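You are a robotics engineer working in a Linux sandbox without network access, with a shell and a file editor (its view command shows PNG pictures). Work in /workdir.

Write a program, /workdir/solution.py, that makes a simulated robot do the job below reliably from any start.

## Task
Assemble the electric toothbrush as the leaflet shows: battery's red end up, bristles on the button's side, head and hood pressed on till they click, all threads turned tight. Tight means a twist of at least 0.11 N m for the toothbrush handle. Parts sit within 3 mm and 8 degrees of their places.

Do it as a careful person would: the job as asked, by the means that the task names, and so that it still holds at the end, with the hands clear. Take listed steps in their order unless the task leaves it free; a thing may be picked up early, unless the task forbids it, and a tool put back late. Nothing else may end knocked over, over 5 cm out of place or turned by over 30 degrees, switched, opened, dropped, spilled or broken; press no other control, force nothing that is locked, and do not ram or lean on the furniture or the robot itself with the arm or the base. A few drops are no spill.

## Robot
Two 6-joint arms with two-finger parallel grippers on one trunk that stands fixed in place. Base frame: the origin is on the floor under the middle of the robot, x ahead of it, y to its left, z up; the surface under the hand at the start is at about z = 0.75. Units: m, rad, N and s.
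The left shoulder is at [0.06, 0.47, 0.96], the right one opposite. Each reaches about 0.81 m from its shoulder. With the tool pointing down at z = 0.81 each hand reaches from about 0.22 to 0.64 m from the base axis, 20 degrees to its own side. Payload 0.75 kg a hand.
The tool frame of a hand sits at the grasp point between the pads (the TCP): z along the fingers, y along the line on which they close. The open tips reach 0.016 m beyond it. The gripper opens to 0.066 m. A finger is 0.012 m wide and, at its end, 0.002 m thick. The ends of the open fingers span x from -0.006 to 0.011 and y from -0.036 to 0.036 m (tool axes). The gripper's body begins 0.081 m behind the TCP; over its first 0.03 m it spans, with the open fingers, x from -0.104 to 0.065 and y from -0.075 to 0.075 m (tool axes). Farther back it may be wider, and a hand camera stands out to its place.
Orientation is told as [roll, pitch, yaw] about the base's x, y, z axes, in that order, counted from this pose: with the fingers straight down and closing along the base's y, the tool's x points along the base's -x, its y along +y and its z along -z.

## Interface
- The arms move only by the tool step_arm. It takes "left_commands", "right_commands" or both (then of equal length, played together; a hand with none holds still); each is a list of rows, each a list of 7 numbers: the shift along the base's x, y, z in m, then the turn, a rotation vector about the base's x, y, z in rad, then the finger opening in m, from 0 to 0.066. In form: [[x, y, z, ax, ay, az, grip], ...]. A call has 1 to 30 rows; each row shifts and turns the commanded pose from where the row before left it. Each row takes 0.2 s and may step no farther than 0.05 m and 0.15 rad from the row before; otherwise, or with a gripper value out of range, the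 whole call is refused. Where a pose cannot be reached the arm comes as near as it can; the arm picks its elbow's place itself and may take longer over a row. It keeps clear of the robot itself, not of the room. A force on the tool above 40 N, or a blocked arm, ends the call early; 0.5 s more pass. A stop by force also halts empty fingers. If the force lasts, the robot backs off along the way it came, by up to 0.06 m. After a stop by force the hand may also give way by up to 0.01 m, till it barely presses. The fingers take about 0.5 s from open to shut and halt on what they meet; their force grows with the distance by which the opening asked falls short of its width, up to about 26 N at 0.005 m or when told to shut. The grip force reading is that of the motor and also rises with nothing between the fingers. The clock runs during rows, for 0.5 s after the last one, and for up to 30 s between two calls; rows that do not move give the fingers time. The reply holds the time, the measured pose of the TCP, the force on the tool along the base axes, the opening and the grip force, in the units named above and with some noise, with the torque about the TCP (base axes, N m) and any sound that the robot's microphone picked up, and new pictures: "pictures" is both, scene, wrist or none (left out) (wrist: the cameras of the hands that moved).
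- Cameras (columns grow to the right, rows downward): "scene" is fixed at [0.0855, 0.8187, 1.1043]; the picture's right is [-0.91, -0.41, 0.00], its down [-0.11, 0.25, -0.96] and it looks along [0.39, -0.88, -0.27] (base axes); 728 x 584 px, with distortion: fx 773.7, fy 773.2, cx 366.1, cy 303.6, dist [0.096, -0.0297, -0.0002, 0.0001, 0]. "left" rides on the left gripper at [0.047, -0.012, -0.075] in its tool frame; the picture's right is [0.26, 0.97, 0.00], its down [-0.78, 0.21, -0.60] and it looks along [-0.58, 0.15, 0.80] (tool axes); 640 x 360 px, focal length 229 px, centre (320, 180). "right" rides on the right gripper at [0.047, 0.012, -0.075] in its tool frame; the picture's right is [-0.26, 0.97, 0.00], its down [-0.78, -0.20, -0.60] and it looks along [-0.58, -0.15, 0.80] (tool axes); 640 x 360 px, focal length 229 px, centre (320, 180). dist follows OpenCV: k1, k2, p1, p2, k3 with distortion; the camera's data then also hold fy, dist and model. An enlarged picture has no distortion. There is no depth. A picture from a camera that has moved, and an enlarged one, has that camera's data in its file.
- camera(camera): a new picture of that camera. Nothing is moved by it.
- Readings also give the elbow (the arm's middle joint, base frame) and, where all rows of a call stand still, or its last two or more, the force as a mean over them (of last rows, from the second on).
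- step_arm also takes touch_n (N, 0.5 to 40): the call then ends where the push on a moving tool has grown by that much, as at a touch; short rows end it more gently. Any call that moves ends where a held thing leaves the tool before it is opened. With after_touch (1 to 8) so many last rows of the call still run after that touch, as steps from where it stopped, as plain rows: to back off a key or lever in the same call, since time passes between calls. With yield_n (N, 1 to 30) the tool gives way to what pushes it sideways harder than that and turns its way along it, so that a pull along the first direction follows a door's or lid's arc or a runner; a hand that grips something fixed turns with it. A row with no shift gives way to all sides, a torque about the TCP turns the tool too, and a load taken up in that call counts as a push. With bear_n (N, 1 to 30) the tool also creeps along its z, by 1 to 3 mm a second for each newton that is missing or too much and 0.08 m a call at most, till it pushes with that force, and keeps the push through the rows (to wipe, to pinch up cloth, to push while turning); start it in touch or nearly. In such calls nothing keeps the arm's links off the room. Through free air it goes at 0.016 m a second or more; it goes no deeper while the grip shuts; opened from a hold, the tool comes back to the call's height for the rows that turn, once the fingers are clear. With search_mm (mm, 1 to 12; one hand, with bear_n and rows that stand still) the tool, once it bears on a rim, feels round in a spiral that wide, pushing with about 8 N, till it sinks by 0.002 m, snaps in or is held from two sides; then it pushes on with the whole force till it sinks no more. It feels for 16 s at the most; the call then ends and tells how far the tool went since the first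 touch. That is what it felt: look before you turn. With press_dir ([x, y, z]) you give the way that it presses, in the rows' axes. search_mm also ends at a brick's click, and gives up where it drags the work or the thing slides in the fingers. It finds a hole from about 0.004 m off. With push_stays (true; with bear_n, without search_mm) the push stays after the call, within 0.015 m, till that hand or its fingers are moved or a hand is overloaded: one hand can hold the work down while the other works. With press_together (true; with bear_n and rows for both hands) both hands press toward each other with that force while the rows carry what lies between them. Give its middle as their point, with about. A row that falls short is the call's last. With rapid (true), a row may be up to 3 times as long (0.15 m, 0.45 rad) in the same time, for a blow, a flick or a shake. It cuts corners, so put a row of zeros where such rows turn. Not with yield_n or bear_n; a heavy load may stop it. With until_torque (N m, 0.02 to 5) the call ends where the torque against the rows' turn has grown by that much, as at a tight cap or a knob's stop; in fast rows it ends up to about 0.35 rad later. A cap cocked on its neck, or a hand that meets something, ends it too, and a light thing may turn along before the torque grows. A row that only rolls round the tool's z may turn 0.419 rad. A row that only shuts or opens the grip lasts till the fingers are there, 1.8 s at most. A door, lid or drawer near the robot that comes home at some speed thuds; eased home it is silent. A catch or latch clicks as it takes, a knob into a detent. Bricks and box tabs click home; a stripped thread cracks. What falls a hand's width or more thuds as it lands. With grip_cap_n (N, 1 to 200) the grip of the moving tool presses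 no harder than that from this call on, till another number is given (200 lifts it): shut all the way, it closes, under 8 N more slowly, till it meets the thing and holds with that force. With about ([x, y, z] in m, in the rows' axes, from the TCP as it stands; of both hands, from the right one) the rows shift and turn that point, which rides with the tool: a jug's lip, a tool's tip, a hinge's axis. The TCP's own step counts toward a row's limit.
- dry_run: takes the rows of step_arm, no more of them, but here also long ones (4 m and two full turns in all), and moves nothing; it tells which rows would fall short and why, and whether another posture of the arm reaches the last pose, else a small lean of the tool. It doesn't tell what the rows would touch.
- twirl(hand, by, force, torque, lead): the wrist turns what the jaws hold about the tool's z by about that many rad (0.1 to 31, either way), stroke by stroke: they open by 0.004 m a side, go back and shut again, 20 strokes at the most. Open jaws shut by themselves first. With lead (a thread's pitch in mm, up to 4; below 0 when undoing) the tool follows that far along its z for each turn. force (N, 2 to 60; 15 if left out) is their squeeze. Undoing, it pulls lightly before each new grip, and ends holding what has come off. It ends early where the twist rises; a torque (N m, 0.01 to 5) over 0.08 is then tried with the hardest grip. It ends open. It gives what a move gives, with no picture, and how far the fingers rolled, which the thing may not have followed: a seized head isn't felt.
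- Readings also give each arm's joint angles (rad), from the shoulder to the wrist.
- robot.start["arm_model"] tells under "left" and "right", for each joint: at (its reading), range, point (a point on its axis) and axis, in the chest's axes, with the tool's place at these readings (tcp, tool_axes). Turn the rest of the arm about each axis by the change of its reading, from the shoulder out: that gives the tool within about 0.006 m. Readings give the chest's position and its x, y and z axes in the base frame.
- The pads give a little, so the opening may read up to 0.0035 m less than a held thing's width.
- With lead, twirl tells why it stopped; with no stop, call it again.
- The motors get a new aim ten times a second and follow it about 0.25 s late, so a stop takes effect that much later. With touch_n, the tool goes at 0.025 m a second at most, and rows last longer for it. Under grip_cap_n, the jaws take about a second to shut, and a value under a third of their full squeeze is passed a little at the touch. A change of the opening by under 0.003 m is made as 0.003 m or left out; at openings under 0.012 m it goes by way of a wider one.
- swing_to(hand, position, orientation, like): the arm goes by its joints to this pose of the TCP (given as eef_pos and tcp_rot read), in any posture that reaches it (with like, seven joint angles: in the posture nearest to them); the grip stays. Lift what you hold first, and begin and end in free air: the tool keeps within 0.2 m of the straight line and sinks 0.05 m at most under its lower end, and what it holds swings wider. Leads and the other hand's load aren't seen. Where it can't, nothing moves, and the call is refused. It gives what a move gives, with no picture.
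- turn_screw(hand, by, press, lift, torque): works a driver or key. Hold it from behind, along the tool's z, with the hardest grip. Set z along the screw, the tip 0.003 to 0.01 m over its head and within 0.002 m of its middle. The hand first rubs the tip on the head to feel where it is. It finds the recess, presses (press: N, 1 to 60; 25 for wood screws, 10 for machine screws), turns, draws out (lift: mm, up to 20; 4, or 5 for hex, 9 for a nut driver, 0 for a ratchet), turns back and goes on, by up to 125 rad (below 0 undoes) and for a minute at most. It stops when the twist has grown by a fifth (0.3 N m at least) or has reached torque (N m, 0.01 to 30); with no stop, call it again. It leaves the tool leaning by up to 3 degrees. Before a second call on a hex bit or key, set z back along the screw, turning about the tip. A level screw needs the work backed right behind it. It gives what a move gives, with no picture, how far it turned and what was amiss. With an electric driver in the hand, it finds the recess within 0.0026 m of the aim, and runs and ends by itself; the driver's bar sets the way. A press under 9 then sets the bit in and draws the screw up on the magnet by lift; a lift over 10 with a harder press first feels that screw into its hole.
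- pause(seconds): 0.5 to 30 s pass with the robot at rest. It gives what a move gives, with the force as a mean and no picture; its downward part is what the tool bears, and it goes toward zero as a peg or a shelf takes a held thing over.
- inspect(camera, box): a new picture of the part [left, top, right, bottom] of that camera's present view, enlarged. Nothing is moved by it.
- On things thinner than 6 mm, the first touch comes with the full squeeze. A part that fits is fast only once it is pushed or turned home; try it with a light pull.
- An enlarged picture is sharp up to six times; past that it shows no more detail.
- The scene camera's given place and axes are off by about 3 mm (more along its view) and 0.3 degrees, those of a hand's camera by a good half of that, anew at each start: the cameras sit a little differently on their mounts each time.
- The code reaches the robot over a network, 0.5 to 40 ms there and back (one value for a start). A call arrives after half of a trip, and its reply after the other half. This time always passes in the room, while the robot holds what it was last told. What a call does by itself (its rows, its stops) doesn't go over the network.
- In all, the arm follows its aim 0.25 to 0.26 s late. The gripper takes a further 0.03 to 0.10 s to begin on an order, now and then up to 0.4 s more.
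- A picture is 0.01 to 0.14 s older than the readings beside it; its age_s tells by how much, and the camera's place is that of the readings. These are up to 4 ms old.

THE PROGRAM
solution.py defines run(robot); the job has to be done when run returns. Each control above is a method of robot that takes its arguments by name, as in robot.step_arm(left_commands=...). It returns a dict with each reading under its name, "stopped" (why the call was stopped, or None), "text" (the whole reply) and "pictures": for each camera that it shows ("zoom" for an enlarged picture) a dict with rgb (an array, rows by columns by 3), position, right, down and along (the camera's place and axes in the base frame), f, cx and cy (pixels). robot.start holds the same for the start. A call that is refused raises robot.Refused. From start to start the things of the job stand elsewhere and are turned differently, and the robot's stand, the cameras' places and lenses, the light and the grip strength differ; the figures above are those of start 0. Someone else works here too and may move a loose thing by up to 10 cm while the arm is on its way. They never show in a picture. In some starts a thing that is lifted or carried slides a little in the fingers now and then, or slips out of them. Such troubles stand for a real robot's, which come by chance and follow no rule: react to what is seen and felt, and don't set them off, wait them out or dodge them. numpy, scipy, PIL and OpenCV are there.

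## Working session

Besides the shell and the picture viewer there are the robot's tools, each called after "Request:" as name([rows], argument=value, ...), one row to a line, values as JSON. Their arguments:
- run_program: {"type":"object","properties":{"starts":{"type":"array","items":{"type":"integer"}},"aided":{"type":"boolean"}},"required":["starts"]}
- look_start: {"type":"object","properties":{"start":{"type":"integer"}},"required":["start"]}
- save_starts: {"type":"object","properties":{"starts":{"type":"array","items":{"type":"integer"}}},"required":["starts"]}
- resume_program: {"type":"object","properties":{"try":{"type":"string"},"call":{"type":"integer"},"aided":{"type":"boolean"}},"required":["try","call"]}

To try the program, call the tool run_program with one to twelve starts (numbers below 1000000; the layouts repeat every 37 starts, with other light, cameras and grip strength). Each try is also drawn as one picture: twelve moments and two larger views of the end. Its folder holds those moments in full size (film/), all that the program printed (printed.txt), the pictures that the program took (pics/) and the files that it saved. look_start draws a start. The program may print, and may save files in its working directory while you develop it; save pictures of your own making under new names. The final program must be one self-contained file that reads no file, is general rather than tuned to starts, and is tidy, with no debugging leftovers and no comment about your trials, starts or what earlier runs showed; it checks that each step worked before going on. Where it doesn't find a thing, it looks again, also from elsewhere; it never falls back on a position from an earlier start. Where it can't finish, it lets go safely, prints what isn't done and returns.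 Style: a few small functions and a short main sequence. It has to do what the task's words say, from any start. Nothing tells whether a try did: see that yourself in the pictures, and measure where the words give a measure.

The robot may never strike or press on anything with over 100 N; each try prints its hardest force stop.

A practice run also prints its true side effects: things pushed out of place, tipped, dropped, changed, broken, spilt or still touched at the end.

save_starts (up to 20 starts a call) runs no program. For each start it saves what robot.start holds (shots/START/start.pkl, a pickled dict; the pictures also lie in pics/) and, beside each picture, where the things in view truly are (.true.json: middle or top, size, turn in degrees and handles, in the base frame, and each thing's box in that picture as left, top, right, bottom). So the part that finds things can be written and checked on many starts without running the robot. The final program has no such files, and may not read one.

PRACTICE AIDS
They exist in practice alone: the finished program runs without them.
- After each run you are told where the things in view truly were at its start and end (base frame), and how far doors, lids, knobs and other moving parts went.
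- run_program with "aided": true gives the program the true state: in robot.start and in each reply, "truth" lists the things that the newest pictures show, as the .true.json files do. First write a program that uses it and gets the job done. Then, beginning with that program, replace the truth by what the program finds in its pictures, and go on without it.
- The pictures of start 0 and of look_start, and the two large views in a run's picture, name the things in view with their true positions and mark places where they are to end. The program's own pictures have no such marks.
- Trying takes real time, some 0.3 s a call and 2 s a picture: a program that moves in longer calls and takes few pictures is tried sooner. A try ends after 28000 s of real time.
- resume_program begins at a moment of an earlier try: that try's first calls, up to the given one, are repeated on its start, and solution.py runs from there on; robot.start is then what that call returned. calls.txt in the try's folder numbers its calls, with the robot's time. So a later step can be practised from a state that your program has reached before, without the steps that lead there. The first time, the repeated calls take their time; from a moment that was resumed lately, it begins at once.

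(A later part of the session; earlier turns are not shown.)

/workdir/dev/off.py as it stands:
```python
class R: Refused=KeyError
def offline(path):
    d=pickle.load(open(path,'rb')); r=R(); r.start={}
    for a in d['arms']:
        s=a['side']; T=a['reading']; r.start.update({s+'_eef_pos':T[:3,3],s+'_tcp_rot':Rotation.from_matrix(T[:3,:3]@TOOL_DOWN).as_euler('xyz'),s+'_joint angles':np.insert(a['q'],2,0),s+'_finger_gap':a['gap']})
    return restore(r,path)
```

View /workdir/runs/060_start1038/film.png

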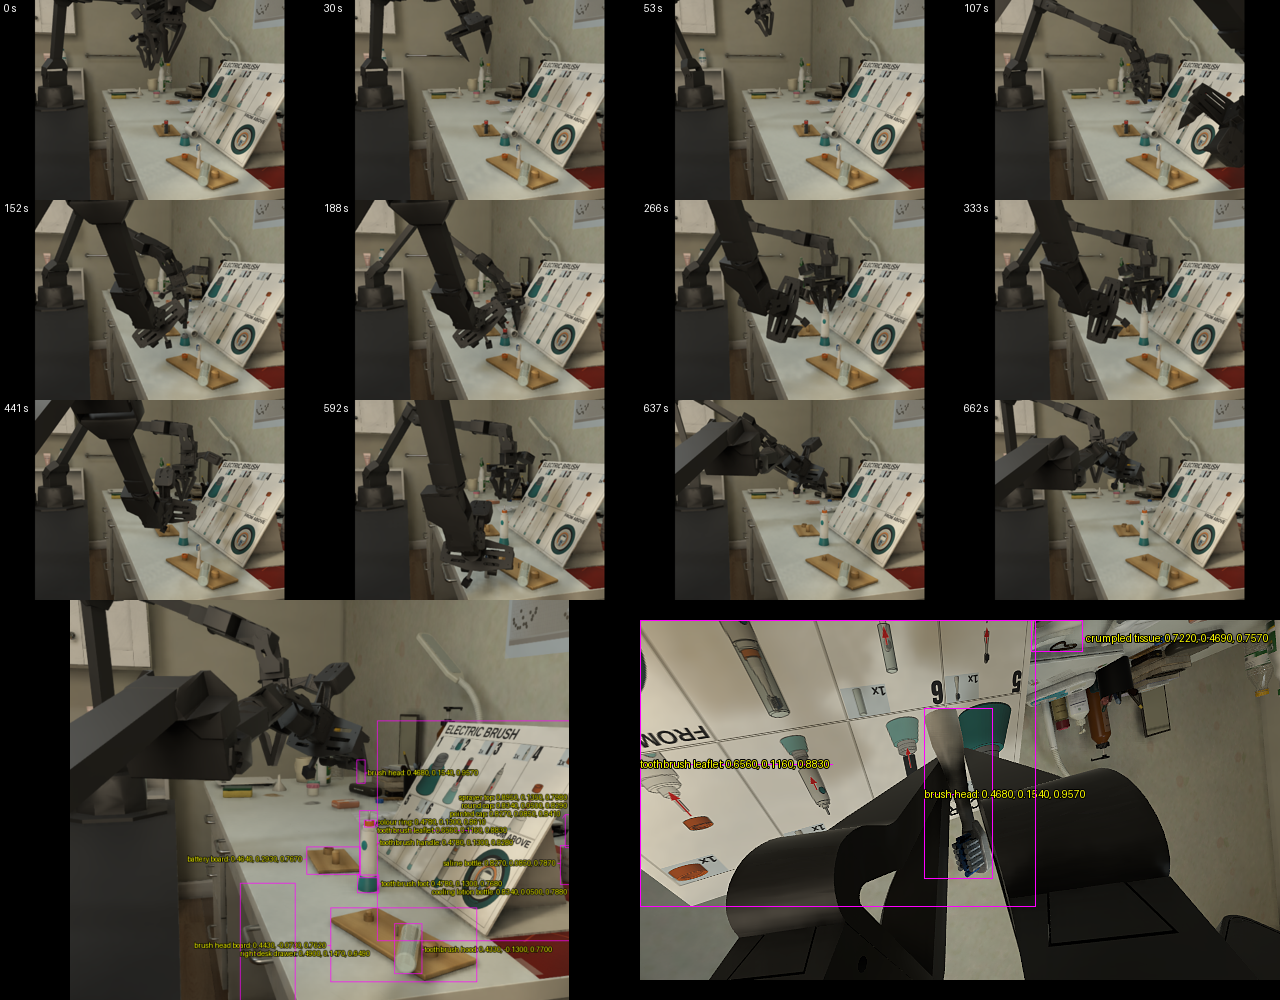

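```bash
cd /workdir && ls && wc -l src/* && cat dev/b.sh dev/final.sh dev/l.sh dev/o.sh && ls runs | tail -20
```

```text
dev
old
pics
runs
shots
solution.py
src
start0
tmp
   125 src/a_geom.py
   149 src/b_shapes.py
   245 src/c_vision.py
    53 src/d_kin.py
   277 src/e_arm.py
   229 src/f_bench.py
   156 src/g_find.py
   124 src/h_survey.py
   154 src/i_parts.py
   168 src/j_grips.py
   186 src/k_handling.py
   401 src/l_build.py
   100 src/m_main.py
  2367 total
#!/bin/bash
cd /workdir; cat src/[a-y]_*.py dev/dbg.py "$@" > solution.py; python3 dev/lint.py solution.py; python3 -c "import ast;ast.parse(open('solution.py').read())"
#!/bin/bash
cd /workdir; cat src/[a-y]_*.py | grep -vE '^\s*(LOG|KEEP|SAVE|TRACE)\(' > ${1:-solution.py}; python3 dev/lint.py ${1:-solution.py} all; python3 -c "import ast,sys;ast.parse(open('${1:-solution.py}').read())"; wc -l ${1:-solution.py}
#!/bin/bash
# brief log: l.sh run [pattern]
cd /workdir; for d in runs/$1*; do echo "== $d"; grep -v "adv " $d/log.txt | awk '!/joint/ || /change/' | grep -E "${2:-MISHAP|caught|move |grip |stopped|twist|snap|thud|crack}" | cut -c1-${3:-200}; done
#!/bin/bash
cd /workdir; (cat dev/off.py; echo; echo "import os; os.chdir('/workdir/tmp')"; cat "$1") > tmp/_t.py; shift; dev/x.sh tmp/_t.py "$@" | sed 's/np.float64//g'
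057_start1028
057_start1029
058_start1030
058_start1031
058_start1032
058_start1033
058_start1034
058_start1035
059_start1031
059_start1034
059_start1053
059_start1055
059_start1058
059_start1061
060_start1036
060_start1037
060_start1038
060_start1039
060_start1040
060_start1041
```

```bash
cd /workdir && cat src/d_kin.py src/e_arm.py
```

```text
# --------------------------------------------------------------- kinematics

TOOL_DOWN = np.diag([-1.0, 1.0, -1.0])
WRIST_TO_TOOL = np.array([[0.0, 0, 1], [0, 1, 0], [-1, 0, 0]])
UPPER_ARM, FOREARM, HAND = np.hypot(0.0595, 0.3), 0.3, 0.1997
ELBOW_BEND = np.arctan2(0.0595, 0.3)
LOW = np.array([-3.05, -1.81, 0.035, -3.05, -1.83, -3.05])
HIGH = np.array([3.05, 1.22, 3.1, 3.05, 2.19, 3.05])


class Chain:
    """The joints of one arm; the left arm mirrors the right."""

    def __init__(self, shoulder, mirror):
        self.shoulder, self.mirror = np.array(shoulder), mirror

    def frames(self, q):
        """The joints' axes and points, and the tool's pose."""
        q = np.asarray(q, float)
        waist = spin(Z, self.mirror * q[..., 0])
        lean = q[..., 1] + ELBOW_BEND
        elbow = self.shoulder + UPPER_ARM * (waist @ spin(Y, lean))[..., 2]
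        forearm = waist @ spin(Y, q[..., 1] + q[..., 2] - np.pi / 2)
        wrist = elbow + FOREARM * forearm[..., 0]
        rolled = forearm @ spin(X, self.mirror * q[..., 3])
        hand = rolled @ spin(Y, q[..., 4]) @ spin(X, self.mirror * q[..., 5])
        axes = [self.mirror * waist[..., 2], waist[..., 1], waist[..., 1],
                self.mirror * forearm[..., 0], rolled[..., 1], self.mirror * hand[..., 0]]
        points = [self.shoulder + 0 * elbow, self.shoulder + 0 * elbow, elbow, wrist, wrist, wrist]
        return np.stack(axes, -2), np.stack(points, -2), pose(wrist + HAND * hand[..., 0], hand @ WRIST_TO_TOOL)

    def tool(self, q):
        return self.frames(q)[2]

    def jacobian(self, q):
        axes, points, T = self.frames(q)
        return np.swapaxes(np.concatenate([np.cross(axes, T[..., None, :3, 3] - points), axes], -1), -1, -2)

    def solve(self, T, bend, stretch=False):
        """Joint angles for tool poses, with the wrist bent to that sign; NaN where out of reach, unless stretched."""
        d = spot(T, -HAND) - self.shoulder
        waist, far = bearing(d), np.clip(norm(d), 0.1, UPPER_ARM + FOREARM - MM)
        rise = np.arccos((UPPER_ARM ** 2 + far ** 2 - FOREARM ** 2) / (2 * UPPER_ARM * far))
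        inner = np.arccos((UPPER_ARM ** 2 + FOREARM ** 2 - far ** 2) / (2 * UPPER_ARM * FOREARM))
        shoulder, elbow = angle(d, Z) - rise - ELBOW_BEND, np.pi - inner + ELBOW_BEND
        forearm = spin(Z, waist) @ spin(Y, shoulder + elbow - np.pi / 2)
        M = np.swapaxes(forearm, -1, -2) @ T[..., :3, :3] @ WRIST_TO_TOOL.T
        pitch = bend * np.arccos(np.clip(M[..., 0, 0], -1, 1))
        roll = np.arctan2(bend * M[..., 1, 0], -bend * M[..., 2, 0])
        twist = np.arctan2(bend * M[..., 0, 1], bend * M[..., 0, 2])
        q = np.stack([self.mirror * waist, shoulder, elbow, self.mirror * roll, pitch, self.mirror * twist], -1)
        return np.where((stretch | (far == norm(d)))[..., None], q, np.nan)


# --------------------------------------------------------------------- arms

WIDE = 66 * MM
ROLL = np.eye(6)[5]
PLAY = np.array([2, 13, 8, 4, 5, 3]) * 1e-3
SAG = np.array([3, 40, 25, 12, 12, 3]) * 1e-3
STIFFNESS = np.array([150, 220, 220, 60, 130, 20])
# How far off may be: the arm's mounting, the joints' zeros, their give under the hand's weight, and the tool.
BIAS_SPREAD = np.array([3, 3, 3, 6, 6, 6, *[25] * 6, 30, 30, 50, 100, 100, 10, 0.7, 0.7, 0.7, 4, 4, 4]) * 1e-3

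# Balls (x, y, z, radius) in the tool's frame; a finger's y counts from its pad.
FINGER_BALLS = np.array([(0.5, 1, 14, 1.7), (7.5, 1, 14, 1.7), (-1, 2.5, 8, 2.8), (8, 2.5, 8, 2.8), (-3, 5, 0, 4.5),
                         (9, 5, 0, 4.5), (-4, 8, -10, 7), (9, 8, -10, 7), (-6, 12, -22, 10), (11, 12, -22, 10),
                         (-8, 16, -36, 14), (14, 16, -36, 14), (-10, 17, -58, 16), (11, 17, -58, 16)]) * MM
HAND_BALLS = np.array([(x, y, -91, 24) for x in (-13, 13) for y in (-60, -30, 0, 30, 60)]
                      + [(50, -8, -76, 23), (50, 8, -76, 23), (42, 0, -105, 28), (-55, 0, -110, 35), (-87, 0, -110, 38),
                         (0, 0, -125, 42), (0, 0, -165, 48), (0, 0, -205, 52)]) * MM
FINGERTIPS = np.array([(10, 50, 16), (10, -50, 16), (-15, 0, -20)]) * MM
FINGER_HULLS = [np.array(hull) * MM for hull in (
    [(-1, 0, 15), (9, 0, 15), (9, 3, 15), (16, 1, -22), (16.5, 18, -22), (-14, 3, -22), (-14, 18, -22)],
    [(x, y, z) for y in (4, 24) for x, z in ((15, -22), (21, -27), (25, -33), (25.5, -39), (23, -46),
                                             (-14, -22), (-22, -40), (-22, -68), (22, -68))])]


class Refusal(Mishap):
    """The robot did not take an order."""


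class NoWay(Mishap):
    """An arm cannot get to a place."""


class Halt(Mishap):
    """A move was stopped on its way."""


class Arm(Chain):
    """An arm whose soft joints, and whose readings' errors, are allowed for."""

    def __init__(self, robot, side, mirror):
        super().__init__([0.06, -0.47 * mirror, 0.96], mirror)
        self.robot, self.side, self.grip = robot, side, WIDE
        self.note(robot.start)
        self.aim, self.sag, self.drift = self.reading, np.array([0, -16, -7, 0, 0, 0]) * 1e-3, np.zeros(6)
        self.lens = View(robot.start["pictures"][side])
        self.mount = self.told_mount = self.lens.T = inv(self.reading) @ self.lens.T
        for hull in self.finger_hulls(pose()):
            self.lens.cover(hull)
        self.bias, self.doubt, self.sightings, self.tweak = 0 * BIAS_SPREAD, np.diag(BIAS_SPREAD ** 2), [], pose()
        self.load = self.hold = self.white = None
        self.clicked = self.knows_fingers = False

    def note(self, reply):
        position, angles, joints, self.gap = (reply[f"{self.side}_{key}"]
                                              for key in ("eef_pos", "tcp_rot", "joint angles", "finger_gap"))
        self.reply, self.q = reply, np.delete(joints, 2)
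        self.reading = pose(position, Rotation.from_euler("xyz", angles).as_matrix() @ TOOL_DOWN)

    # What the readings mean

    def model(self, q, bias=None):
        """Where the tool truly is at these joint readings."""
        bias = self.bias if bias is None else bias
        axes, points, T = self.frames(q)
        lever = np.cross(axes, spot(T, -0.1)[..., None, :] - points)[..., 2]
        T = self.tool(q + bias[6:12] + bias[12:18] * lever)
        return nudge(T, bias[:6], self.shoulder) @ pose(bias[18:21], turn(bias[21:]))

    def error(self, q):
        return inv(self.tool(q)) @ self.model(q) @ self.tweak

    @property
    def T(self):
        return self.reading @ self.error(self.q)

    def reach(self, T, bend=None):
        """The joint readings at which the tool truly is at T; NaN where out of reach."""
        bend = np.sign(self.q[4]) if bend is None else bend
        q = self.solve(T, bend, stretch=True)
        for _ in range(3):
            told = T @ inv(self.error(q))
            q = self.solve(told, bend, stretch=True)
        return self.solve(told, bend)

    def sensitivity(self, q):
        """How the camera's pose follows from each term of the bias."""
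        C = self.model(q) @ self.mount
        return np.stack([offset(self.model(q, self.bias + d) @ self.mount, C, C[:3, 3]) * 1e5
                         for d in np.eye(len(self.bias)) * 1e-5], 1)

    def calibrate(self):
        """Fit the bias to all views whose true pose was found."""
        scatter = np.diag(np.repeat([0.6 * MM, 0.12 * DEG], 3) ** 2)
        self.tweak = pose()
        for _ in range(3):
            H, g = np.diag(BIAS_SPREAD ** -2.0), -self.bias / BIAS_SPREAD ** 2
            for view in self.sightings:
                C = view.reading @ self.error(view.q) @ self.mount
                J = self.sensitivity(view.q)
                weighted = J.T @ inv(inv(view.certainty) + scatter)
                H, g = H + weighted @ J, g + weighted @ offset(view.T, C, C[:3, 3])
            self.doubt = inv(H)
            self.bias = self.bias + self.doubt @ g

    def place_camera(self, view):
        """Give a view of this hand's camera its likely true pose."""
        view.q, view.reading = self.q, view.T @ inv(self.told_mount)
        view.T = view.expected = view.reading @ self.error(self.q) @ self.mount
        view.about = view.T[:3, 3]
        J = self.sensitivity(self.q)
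        view.root = np.linalg.cholesky(J @ self.doubt @ J.T + np.diag(np.repeat([MM, 0.25 * DEG], 3) ** 2))

    def trust(self, view):
        """Take the pose found for this view as true, for moves near it."""
        self.tweak = self.tweak @ inv(view.reading @ self.error(view.q)) @ view.T @ inv(self.mount)

    def find_fingers(self, view):
        """Find from the open fingers how the camera sits on the hand."""
        view.free[:], view.maps = 1, {}
        view.expect(self.mount, self.mount[:3, 3], (1.7, 1.7, 1.7, 0.15, 0.15, 0.15))
        if register(view, OPEN_FINGERS, pose()) > 0.5:
            self.mount = self.lens.T = view.T
            self.knows_fingers = True

    def balls(self, q, gap):
        """Centres and radii of balls that enclose the arm."""
        finger = FINGER_BALLS + (0, gap / 2, 0, 0)
        local = np.vstack([finger, finger * (1, -1, 1, 1), HAND_BALLS])
        joints = self.frames(q)[1]
        forearm = joints[..., 2:3, :] + np.linspace(0, 0.85, 5)[:, None] * (joints[..., 3:4, :] - joints[..., 2:3, :])
        centres = np.concatenate([place(self.model(q) @ self.tweak, local[:, :3]), forearm], -2)
        return centres, np.r_[local[:, 3], [0.06] * 5]

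    def finger_hulls(self, T):
        return [place(T, (hull + Y * self.gap / 2) * (1, side, 1)) for hull in FINGER_HULLS for side in (1, -1)]

    # Moving

    def act(self, control, aim, **arguments):
        try:
            self.note(getattr(self.robot, control)(**arguments))
        except self.robot.Refused as refusal:
            raise Refusal(f"the {self.side} arm refused a move: {refusal}")
        self.aim = aim
        self.clicked |= any(sound in str(self.reply.get("heard")) for sound in ("snap", "click"))
        if self.reply["stopped"] or any("out of reach" in key for key in self.reply):
            self.aim = self.reading
            raise Halt(f"the {self.side} arm stopped: {self.reply['stopped'] or 'out of reach'}")

    def aimed(self):
        """The joint angles that the motors aim for."""
        return self.q + wrap(self.solve(self.aim, np.sign(self.q[4]), stretch=True) - self.q)

    def lead(self, q, before):
        """The aim that brings the joints to q: past it by their sag, and by their play in the way they go."""
        self.drift = np.where(np.abs(q - before) > 1e-3, np.sign(q - before), self.drift)
        return q + self.sag + PLAY * self.drift

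    def learn_sag(self, aim, before):
        went = np.abs(self.q - before) > 3 * PLAY
        self.sag = np.where(went, np.clip(aim - self.q - PLAY * self.drift, -SAG, SAG), self.sag)

    def swing(self, q):
        """Go to a posture with all joints together, in short legs that end with the wrist bent."""
        before, aim = self.q, self.lead(q, self.q)
        way = np.linspace(before, aim, 100, endpoint=False)
        way = way[np.abs(way[:, 4]) > 0.25]
        count = int(np.abs((aim - before) / (0.7, 0.7, 0.9, 1.2, 1.2, 3)).max()) + 1
        for leg in [*way[np.arange(1, count) * len(way) // count], aim]:
            T = self.tool(leg)
            try:
                self.act("swing_to", T, hand=self.side, position=T[:3, 3].tolist(), like=np.insert(leg, 2, 0).tolist(),
                         orientation=Rotation.from_matrix(T[:3, :3] @ TOOL_DOWN).as_euler("xyz").tolist())
            except Refusal:
                LOG('refused', self.side, q=self.q, to=leg)
                self.steer(leg)
        self.learn_sag(aim, before)

    def steer(self, *aims):
        """Lead the joints' aim evenly through these postures."""
        way = [self.aimed()]
        for aim in aims:
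            way += list(np.linspace(way[-1], aim, int(np.abs(aim - way[-1]) @ (18, 18, 12, 8, 8, 7.5)) + 2)[1:])
        self.follow(self.tool(way[1:]))

    def follow(self, aims):
        for first in range(0, len(aims), 30):
            way = [self.aim, *aims[first:first + 30]]
            rows = [[*offset(b, a, a[:3, 3]).round(9).tolist(), self.grip] for a, b in zip(way, way[1:])]
            self.act("step_arm", way[-1], **{self.side + "_commands": rows})

    def glide(self, *goals, pace=8 * MM):
        """Go in straight lines through these true poses."""
        T, q, aims = self.T, self.q, []
        for goal in goals:
            step = offset(goal, T, T[:3, 3])
            count = int(max(norm(step[:3]) / pace, norm(step[3:]) / 0.08)) + 1
            for following in self.reach(nudge(T, np.linspace(0, step, count + 1)[1:], T[:3, 3])):
                if not np.abs(following - q).max() < 0.5:
                    raise Mishap(f"the {self.side} arm cannot go straight there")
                aims.append(self.lead(following, q))
                q = following
            T = goal
        self.follow(self.tool(aims))

    def shift(self, *steps, pace=8 * MM):
        """Shift the aim without turning it, which the arm follows the most finely."""
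        T, aims = self.T, [self.aim]
        told = self.tool(self.reach(moved(T, np.vstack([0 * Z, np.eye(3) * MM]))))[:, :3, 3]
        for step in np.array(steps) @ (told[1:] - told[0]) / MM:
            if not np.isfinite(step).all():
                raise Mishap(f"the {self.side} arm is stretched out")
            count = int(norm(step) / pace) + 1
            aims += list(moved(aims[-1], np.linspace(0, step, count + 1)[1:]))
        self.follow(aims[1:])

    def miss(self, T, point):
        return place(T, point) - place(self.T, point)

    def advance(self, T, point, way, stride, give=6 * MM, within=np.inf):
        """Go step by step along the way till a point of the tool is at its place in T. Go slowly while it is not
        within that distance of its line, and ease off if it is held up."""
        lag, miss = 0, self.miss(T, point)
        for _ in range(60):
            left = miss @ way
            if left < 0.7 * MM:
                return
            step = min(left, stride if norm(across(miss, way)) < within else stride / 6)
            self.shift(way * step + 0.7 * across(miss, way))
            miss = self.miss(T, point)
            lag = max(lag + step - 1.15 * (left - miss @ way), 0)
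            if lag > give or lag > give / 3 and self.reply[self.side + "_force"] @ way < -20:
                return self.shift(-way * lag)

    def approach(self, T, point, way, within):
        """Bring a point of the tool to its place in T, arriving along the way, so that friction acts alike."""
        for _ in range(3):
            self.glide(moved(T, -way * 32 * MM), moved(T, -way * 20 * MM))
            self.advance(moved(T, -way * 8 * MM), point, way, 3 * MM, 12 * MM)
            self.advance(T, point, way, 2.5 * MM, 5 * MM, 0.7 * within)
            if norm(across(self.miss(T, point), way)) < within:
                break

    def bear(self, posture, force, point):
        """The aim that adds to a posture's aim a push straight down at a point of the tool."""
        T = self.tool(self.q)
        wrench = np.r_[-Z, np.cross(T[:3, :3] @ point, -Z)]
        return posture + np.multiply.outer(force, wrench @ self.jacobian(self.q) / STIFFNESS)

    def relaxed(self):
        """The aim at which the arm stays where it is and presses on nothing."""
        return self.q + self.sag

    def push(self, force):
        """Push straight down till the force reads that much. Gives the aim."""
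        aim = self.relaxed()
        self.steer(aim)
        for _ in range(8):
            lack = force - self.reply[self.side + "_force"][2]
            if lack > 1.5:
                aim = self.bear(aim, min(0.7 * lack, 10), 0 * Z)
                self.steer(aim)
        return aim

    def twist(self, by, steps):
        """Roll the wrist round the tool's z in so many steps. Gives the mean twist that it takes."""
        twists = []
        for _ in range(steps):
            self.follow([spun(self.aim, by / steps)])
            twists.append(-np.sign(by) * (self.reply[self.side + "_moment"] @ self.reading[:3, 2]))
        return np.mean(twists)

    def fingers(self, opening):
        self.grip = float(np.clip(opening, 0, WIDE))
        self.follow([self.aim])
```

```bash
cd /workdir && cat src/f_bench.py src/j_grips.py
```

```text
# ------------------------------------------------- the bench and ways over it

BOARDS = ("battery board", "head board")
LANDMARKS = ("leaflet", *BOARDS)
STAND = [(pose((0, 0, 0.6)), np.array([0.19, 0.7, 0.24]), 0)] + [
    (pose((0.06, y, 0.9)), Z * 0.1, 0.09) for y in (0.47, -0.47)]
PARKED = np.array([0.35, -0.35, 1.75, 0, 1.5, 0.35])
SIGHT = unit([-0.18, 0, 1])


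def distance(solids, points):
    """How far each point is from the nearest solid."""
    least = np.full(points.shape[:-1], np.inf)
    for T, half, radius in solids:
        a, b, c = np.moveaxis(np.abs((points - T[:3, 3]) @ T[:3, :3]) - half, -1, 0)
        side = np.hypot(np.maximum(a, 0), np.maximum(b, 0)) + np.minimum(np.maximum(a, b), 0) - radius
        least = np.minimum(least, np.hypot(np.maximum(side, 0), np.maximum(c, 0)) + np.minimum(np.maximum(side, c), 0))
    return least


def core(shape, count=7):
    """Points on a part's axis, from end to end."""
    return np.linspace(0, shape.height, count)[:, None] * Z


def envelope(shape, T, low=0, high=np.inf):
    """Points round a part, between two heights."""
    heights = np.linspace(max(low, 0), min(high, shape.height), 3)[:, None, None]
    return place(T, (heights * Z + shape.radius * 1.1 * heading(np.arange(6) * np.pi / 3)).reshape(-1, 3))


def awkwardness(q):
    """A cost for postures near the joints' limits, a stretched elbow or a straight wrist; inf beyond them."""
    cost = (0.3 * q[..., 3] ** 2 + 0.03 * q[..., 5] ** 2 + 8 * np.maximum(0.7 - np.abs(q[..., 4]), 0) ** 2
            + 2 * np.maximum(1.0 - q[..., 2], 0) ** 2)
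    allowed = ((q > LOW + 0.1) & (q < HIGH - 0.1)).all(-1) & (q[..., 2] > 0.55) & (np.abs(q[..., 4]) > 0.25)
    return np.where(allowed, cost, np.inf)


def postures(arm, T):
    """The easier of the two postures for each true pose, and its cost."""
    q = np.stack([arm.reach(T, bend) for bend in (1, -1)])
    cost = awkwardness(q)
    return np.where((cost[0] <= cost[1])[..., None], *q), cost.min(0)


class Bench:
    """The arms and what is known of the things before them."""

    def __init__(self, robot):
        self.robot = robot
        self.arms = [Arm(robot, "left", -1), Arm(robot, "right", 1)]
        self.shapes, self.at, self.scene_fix = dict(SHAPES), {}, pose()
        self.edge = self.site = None
        self.built, self.unexplored, self.mishaps = {"foot": 0}, 0.1, 0

    def note_seat(self, name, height):
        """Count a part as belonging to the toothbrush, which goes by the foot's name, at this height (mm)."""
        self.built[name] = height
        members = [(SHAPES[part], lift(z)) for part, z in self.built.items() if part != "battery" or name == part]
        self.shapes["foot"] = Group(members, max(T[2, 3] + shape.height for shape, T in members) / MM, 17.45)

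    def holder(self, name):
        return next((arm for arm in self.arms if arm.load == name), None)

    def free_arms(self):
        return [arm for arm in self.arms if not arm.load]

    def other(self, arm):
        return self.arms[arm is self.arms[0]]

    def group(self, names):
        return Group([(self.shapes[name], T) for name, T in self.at.items() if name in names])

    def inside(self, points):
        """How far each point is inside the space before the robot and the leaflet, where no walls or clutter are."""
        near_robot = np.maximum(0.55 - np.abs(points[..., 1]), 0.19 - points[..., 0])
        x, y, _ = np.moveaxis(place(inv(self.at.get("leaflet", pose(X, spin(Z, -np.pi / 2)))), points), -1, 0)
        return np.minimum(np.maximum(near_robot, 0.55 - np.abs(x)), 0.13 - y)

    def room(self, points, skip=()):
        """How far each point is from the things, and from the desk with the unexplored height over it."""
        solids = STAND + self.group(set(self.at) - set(skip)).solids
        return np.min([distance(solids, points), points[..., 2] - DESK - self.unexplored, self.inside(points)], 0)

    def clearance(self, arm, q, gap, skip=()):
        """How far the arm is from all things in each posture; its body is counted a little larger."""
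        centres, radii = arm.balls(q, gap)
        return (self.room(centres, skip) - radii - np.clip(radii - 8 * MM, 0, 4 * MM)).min(-1)

    def leeway(self, arm, q):
        """The clearance with the arm's load and the other arm counted in."""
        least = self.clearance(arm, q, arm.gap)
        if arm.load:
            shape = self.shapes[arm.load]
            axis = place(arm.model(q) @ arm.tweak @ arm.hold, core(shape))
            least = np.minimum(least, self.room(axis).min(-1) - shape.radius)
        return np.minimum(least, self.between_arms(arm, q))

    def between_arms(self, arm, q):
        other = self.other(arm)
        (mine, r), (theirs, s) = arm.balls(q, arm.gap), other.balls(other.q, other.gap)
        return (norm(mine[..., r > 0.012, None, :] - theirs[s > 0.012]) - s[s > 0.012] - r[r > 0.012, None]).min(
            (-1, -2)) - 0.03

    def route(self, arm, goal, margin=20 * MM, scatter=0):
        """Postures that lead to the goal by the lowest clear way, else by one of some scattered ones, or None."""
        ends = np.array([arm.q, goal])
        tools, spare = arm.model(ends), self.leeway(arm, ends)

        def clear(a, b):
            q = np.linspace(a, b, int(np.abs(a - b).max() / 0.035) + 3)
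            away = norm(arm.model(q)[:, None, :3, 3] - tools[:, :3, 3])
            return (self.leeway(arm, q) > np.minimum((spare - 2 * MM + 0.2 * away).min(1), margin)).all()

        def detours(q, T):
            inward = unit(across(arm.shoulder - T[:3, 3], Z))
            steps = MM * np.array([Z * up + inward * back for up in (30, 60, 100, 150, 220) for back in (0, 60, 150)])
            ways = [*zip(norm(steps), arm.reach(moved(T, steps), np.sign(q[4]))),
                    *((1, w) for w in q + RNG.normal(size=(scatter, 6)) * 0.4)]
            return [(0, q)] + [(c, w) for c, w in ways if np.isfinite(awkwardness(w)) and clear(q, w)]

        if self.between_arms(arm, goal) < 0:
            return None
        if clear(*ends):
            return [goal]
        outs, ins = (detours(q, T) for q, T in zip(ends, tools))
        for _, a, b in sorted(((c + d, a, b) for c, a in outs for d, b in ins), key=lambda way: way[0]):
            if clear(a, b):
                return [q for q in (a, b) if np.abs(q - ends).max(1).min() > 0] + [goal]

    def travel(self, arm, goal):
        if np.isnan(goal).any():
            raise NoWay(f"the {arm.side} arm does not reach there")
        way = self.route(arm, goal)
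        if way is None and np.abs(self.other(arm).q - PARKED).max() > 0.1 and goal is not PARKED:
            self.travel(self.other(arm), PARKED)
            way = self.route(arm, goal)
        way = way or self.route(arm, goal, scatter=30) or self.route(arm, goal, 12 * MM, 30)
        if way is None:
            raise NoWay(f"the {arm.side} arm has no clear way")
        for q in way:
            before = arm.q
            try:
                arm.swing(q)
            except Halt:
                arm.steer(arm.lead(arm.q + np.clip(before - arm.q, -0.25, 0.25), arm.q))
                raise

    def area(self, step):
        """A grid over the desk in front of the leaflet and beside it."""
        grid = np.mgrid[-0.46:0.46:step, -0.34:0:step, :1].reshape(3, -1).T
        points = place(self.at["leaflet"], grid)
        return points[distance(self.group(["leaflet"]).solids, points + Z * 5 * MM) > 3 * MM]

    def viewpoints(self, arm, points, near, far, count=600):
        """Clear postures from which the hand's camera sees one of the points above its fingers, and their costs."""
        point = RNG.choice(np.reshape(points, (-1, 3)), count)
        swing, tilt, roll, away = RNG.uniform((-1.2, -0.2, -np.pi, near), (1.2, 1.5, np.pi, far), (count, 4)).T
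        R = spin(Z, bearing(point - arm.shoulder) + swing) @ spin(Y, -tilt) @ TOOL_DOWN @ spin(Z, roll)
        sight = unit(SIGHT + RNG.normal(size=(count, 3)) * 0.07) * away[:, None]
        q, cost = postures(arm, pose(point, R) @ pose(-arm.mount[:3, 3] - sight))
        q, cost = q[cost < 2], cost[cost < 2]
        clear = self.clearance(arm, q, WIDE) > 0.025
        return q[clear], cost[clear]

    def in_sight(self, arm, eyes, point, skip):
        """How clear the line from the point to each eye is of all but the skipped things, from 0 to 1."""
        line = point + np.linspace(0.08, 1, 24)[:, None] * (eyes[:, None] - point)
        other = self.other(arm)
        centres, radii = other.balls(other.q, other.gap)
        clear = np.clip(self.room(line, skip).min(1) / (8 * MM), 0, 1)
        return clear * (norm(line[:, :, None] - centres) > radii).all((1, 2))

    def watch(self, arm, region, near, far, merit, skip):
        """Bring the hand's camera to where it sees a region of points from the direction of most merit."""
        point = region.mean(0)
        q, cost = self.viewpoints(arm, point, near, far, 3000)
        tools = arm.model(q)
        eyes = place(tools, arm.mount[:3, 3])
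        shown = arm.lens.pixels(arm.lens.project(place(inv(tools), region)))[2].mean(1)
        cost += 0.2 * np.abs(q - arm.q).max(1) - merit(eyes - point) - 4 * shown
        cost += 10 * (self.between_arms(arm, q) < 0.02) - 2 * self.in_sight(arm, eyes, point, skip)
        self.travel_to_any(arm, q[np.argsort(cost)[:4]])

    def travel_to_any(self, arm, goals):
        for goal in goals:
            with contextlib.suppress(NoWay, Refusal):
                return self.travel(arm, goal)
        raise NoWay(f"the {arm.side} arm found no place to look from")

    # Pictures

    def picture(self, arm=None, region=None):
        """A view from a hand's camera, or the scene camera; enlarged to a region of points, or None if it misses it."""
        camera = arm.side if arm else "scene"
        if region is None:
            view = View(self.robot.camera(camera=camera)["pictures"][camera])
        else:
            lens, in_hand = arm.lens, place(inv(arm.T), region)
            uv = np.clip(lens.project(in_hand), 0, lens.size)
            if lens.depth(in_hand).max() < 0 or np.ptp(uv, axis=0).min() == 0:
                return None
            half = lens.size / 2 * np.clip(((np.ptp(uv, axis=0) + 10) / lens.size).max(), 1 / 6, 1)
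            middle = np.clip((uv.min(0) + uv.max(0)) / 2, half, lens.size - half)
            box = np.rint(np.r_[middle - half, middle + half]).astype(int).tolist()
            view = View(self.robot.inspect(camera=camera, box=box)["pictures"]["zoom"], arm.white)
        if arm:
            arm.place_camera(view)
        else:
            view.told = view.T
            view.T = view.expected = self.scene_fix @ view.T
        self.cover_arms(view, arm, np.inf if region is None else view.depth(region.mean(0)))
        return view

    def cover_arms(self, view, owner, depth):
        ring = heading(np.arange(10) * np.pi / 5) @ view.T[:3, :3].T
        for arm in self.arms:
            if arm is owner:
                hulls = arm.finger_hulls(view.T @ inv(arm.mount))
            else:
                hulls = [c + r * ring for c, r in zip(*arm.balls(arm.q, arm.gap)) if r > 15 * MM]
                hulls = [hull for hull in hulls + arm.finger_hulls(arm.T) if view.depth(hull.mean(0)) < depth]
            for hull in hulls:
                view.cover(hull)
        if owner and owner.load == "head":
            view.cover(envelope(SHAPES["head"], owner.T @ owner.hold @ pose(-2 * MM * Y), low=46 * MM), free=1)


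# ------------------------------------------------- choosing grips and places

# In millimetres: where along a part it may be held, and its thickness there; how high above the desk it sits on the
# toothbrush, and the heights at which it halts on its way down. Last, the most that it is pressed with (N).
Part = namedtuple("Part", "heights thickness seat stops press")
PARTS = {"foot": Part((35, 30), 27, 0, (), 0),
         "battery": Part((41, 37, 12), 14.2, 6, (45, 12), 0),
         "handle": Part((30, 23, 70), 27.5, 29, (65, 44, 29.5), 0),
         "ring": Part((4.5,), 16.5, 107, (141, 122, 110), 0),
         "head": Part((20, 15), 11, 115, (141, 125), 21),
         "hood": Part((30, 38, 22, 50, 64), 24, 99, (189, 150, 118, 102.5), 27)}
TILTS = np.array([-125, -90, -70, -55, -45, -30, 0, 20, 35, 45, 55, 62, 70, 80, 90, 105, 125]) * DEG
SPINS = np.arange(48) * np.pi / 24
STAND_OFF = 60 * MM
PAD = np.array([3, 0, 9]) * MM


def opening(name, snug=False):
    return (PARTS[name].thickness + (6 if snug else 12)) * MM


def holding(tilts, heights, depth):
    """A part's poses in the tool's frame when it is held at these tilts and heights (mm), so deep in the fingers."""
    return pose((3 * X + np.c_[depth] * Z) * MM, spin(Y, np.pi + tilts)) @ pose(-Z * np.c_[heights] * MM)


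@functools.lru_cache(None)
def grips(name, shape):
    """The part's pose in the tool's frame for each way to hold it, and the cost of each at each spin round the part."""
    heights = PARTS[name].heights
    tilt, height, depth = (a.ravel() for a in np.meshgrid(TILTS, heights, (5, 9, 12)))
    holds = holding(tilt, height, depth)
    axis = place(holds, core(shape, 20))
    fits = (distance(shape.solids, place(inv(holds), HAND_BALLS[:, :3])) > HAND_BALLS[:, 3] + 3 * MM).all(1)
    fits &= ((axis[..., 2] > 22 * MM - STAND_OFF) | (np.abs(axis[..., 0]) > 30 * MM)).all(1)
    cost = np.abs(tilt - 40 * DEG) + (tilt < 0) + 0.06 * depth + 0.02 * np.abs(height - heights[0])
    out_of_view = np.maximum(spot(holds)[:, 0] - 34 * MM, 0) / (10 * MM)
    cost = (cost + np.minimum(out_of_view, 2))[:, None] + 0 * SPINS
    if name == "head":
        bristles = -spun(holds[:, None], -SPINS)[..., :3, 1]
        askew = angle(bristles, -holds[:, None, :3, 0])
        squeezed = (np.abs(bristles[..., 1]) > 0.3) & (np.abs(tilt[:, None]) < 60 * DEG)
        cost += np.where(squeezed, np.inf, np.minimum(askew, 1.2))
    return holds[fits], cost[fits]


def effort(bench, arm, name, tools, rise, snug=False):
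    """What it costs to have the tool at each of these poses, to rise from there and to draw back.
    In a snug grip, for a part in a corner, the fingers are barely open and may brush what is beside it."""
    shape, tools = tools.shape[:-2], tools.reshape(-1, 4, 4)
    q, cost = postures(arm, tools)
    back = -tools[:, :3, 2] * STAND_OFF
    for shift, spare in ((0 * back, 0.5 * MM), (back / 3, 2 * MM), (back, 6 * MM), (0 * back + Z * rise, 2 * MM)):
        k = np.flatnonzero(cost < 8)
        if len(k):
            there = arm.reach(moved(tools[k], shift[k]), np.sign(q[k, 4]))
            room = bench.clearance(arm, there, opening(name, snug), [name]) - spare + 3.5 * MM * snug
            cost[k] += 0.4 * awkwardness(there) + (4 if snug else 0.6) * np.exp(-np.abs(room) / (3 * MM))
            cost[k] += np.where((room > 0) & (np.abs(there - q[k]).max(1) < 0.8), 0, np.inf)
    return np.where(cost < 8, cost, np.inf).reshape(shape)


def efforts(bench, name, T, rise=40 * MM, coarse=1, snug=False):
    """The effort at a part's pose for each arm, each grip and each spin round the part."""
    tools = spun(T, SPINS[::coarse]) @ inv(grips(name, bench.shapes[name])[0])[:, None]
    return np.repeat([effort(bench, arm, name, tools, rise, snug) for arm in bench.arms], coarse, 2)


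def choose_grip(bench, name, take, put):
    """From the efforts at two places: the least cost, with its arm and the part's pose in that tool."""
    holds, liking = grips(name, bench.shapes[name])
    cost = liking + take + put.min(2, keepdims=True) + RNG.random((len(holds), 1)) * min(0.3 * bench.mishaps, 0.9)
    a, h, s = np.unravel_index(cost.argmin(), cost.shape)
    return cost.min(), bench.arms[a], spun(holds[h], -SPINS[s])


def destination(bench, name):
    """Where a part is let go, and how far above that it is brought."""
    if name == "foot":
        return bench.site, 40 * MM
    stops = PARTS[name].stops
    return bench.at["foot"] @ lift(stops[-1]), (stops[0] + 22 - stops[-1]) * MM


def surely_on_desk(bench, points, margin):
    """Whether each point lies behind the desk's edge and no farther to the side than the boards do, by a margin."""
    low, high = board_limits(bench)
    x = place(inv(bench.at["leaflet"]), points)[..., 0]
    return (place(inv(bench.edge), points)[..., 1] > margin) & (x > low[0] + margin) & (x < high[0] - margin)


def brink(bench, points):
    """A cost for being so near the desk's edge that a part might roll off it."""
    return 0.3 * np.exp((0.03 - place(inv(bench.edge), points)[..., 1]) / 0.025)


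def free_points(bench, name):
    """Points that are surely on the desk, and the room round each."""
    points = bench.area(0.01)
    points = ground(bench, points[surely_on_desk(bench, points, 15 * MM)])
    return points, distance(bench.group(set(bench.at) - {name}).solids, points + Z * 5 * MM)


def from_above(arm, points, height, roll=0):
    """The posture with the fingers straight down at a height over each point (mm), and the wrist at this roll."""
    q = arm.reach(pose(points + Z * height * MM, TOOL_DOWN), 1)
    q[..., 5] = arm.mirror * roll
    return q


def screwing_effort(arm, points):
    return sum(awkwardness(from_above(arm, points, height)) for height in (105, 165))


def choose_site(bench):
    """Where the foot should stand for the work, if it is not well enough where it is."""
    points, room = free_points(bench, "foot")
    here = spot(bench.at["foot"])
    points = np.vstack([here, points])
    room = np.r_[distance(bench.group(set(bench.at) - {"foot"}).solids, here + Z * 5 * MM), room]
    far = np.max([norm((points - arm.shoulder)[:, :2]) for arm in bench.arms], 0)
    cost = (np.min([screwing_effort(arm, points) for arm in bench.arms], 0) * 3 + 6 * np.maximum(far - 0.66, 0)
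            + np.exp((35 * MM - room) / 0.01) + norm(points - here) + brink(bench, points))
    best = 1 + np.where(room > 27 * MM, cost, np.inf)[1:].argmin()
    LOG('site', '', here=here, cost=cost[0], best=points[best], there=cost[best])
    return pose(points[best]) if cost[0] > cost[best] + 0.5 or lies(bench.at["foot"]) else None


def resting_places(bench, name, upright, shun="foot"):
    """Poses on the bare desk from which a part is likely to be taken more easily, the most promising first."""
    shape = bench.shapes[name]
    points, room = free_points(bench, name)
    solids = bench.group(set(bench.at) - {name}).solids
    if upright:
        poses = pose(points, spin(Z, -np.pi / 2))
    else:
        axes = heading(np.arange(90, 271, 30) * DEG)
        poses = along(points[:, None] + Z * shape.radius + axes * -shape.height / 2, axes).reshape(-1, 4, 4)
        poses = poses[surely_on_desk(bench, place(poses, core(shape, 2)), 0).all(1)]
    axis = place(poses, core(shape))
    room = distance(solids, axis * (1, 1, 0) + Z * (DESK + 5 * MM)).min(1) - shape.radius
    far = np.sort([norm(axis[:, 3] - arm.shoulder) for arm in bench.arms], 0)
    cost = np.exp((16 * MM - room) / 0.01) + 8 * np.maximum(far[0] - 0.52, 0) + 3 * far[1] + 0.5 * poses[:, 0, 2]
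    cost += np.exp((0.055 - distance(bench.group({"foot", shun} - {name}).solids, axis[:, 3])) / 0.025)
    cost += brink(bench, axis[:, 3])
    poses = poses[room > 4 * MM][np.argsort(cost[room > 4 * MM])]
    while len(poses):
        yield poses[0]
        poses = poses[norm(place(poses, core(shape, 2)) - place(poses[0], core(shape, 2))).max(1) > 0.045]


def choose_stopover(bench, name, put=None, shun="foot"):
    """The best place to set a part down on its way: the cost of the harder leg, the pose, the arm and the hold."""
    take = np.minimum(*(efforts(bench, name, bench.at[name], snug=snug) + 3 * snug for snug in (False, True)))
    best = np.inf, None, None, None
    poses = resting_places(bench, name, name in ("ring", "head"), shun)
    for count, T in zip(range(90 * int(np.isfinite(take.min()))), poses):
        between = efforts(bench, name, T, coarse=1 if name == "head" else 4)
        first, arm, hold = choose_grip(bench, name, take, between)
        onward = 0 if put is None else min(choose_grip(bench, name, between, put)[0], 6 + between.min())
        cost = max(first - 1.5, onward) + 0.01 * count
        if cost < best[0]:
            best = cost, T, arm, hold
        if best[0] < max(2.2, take.min() + 0.5) + 0.04 * count:
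            break
    return best
```

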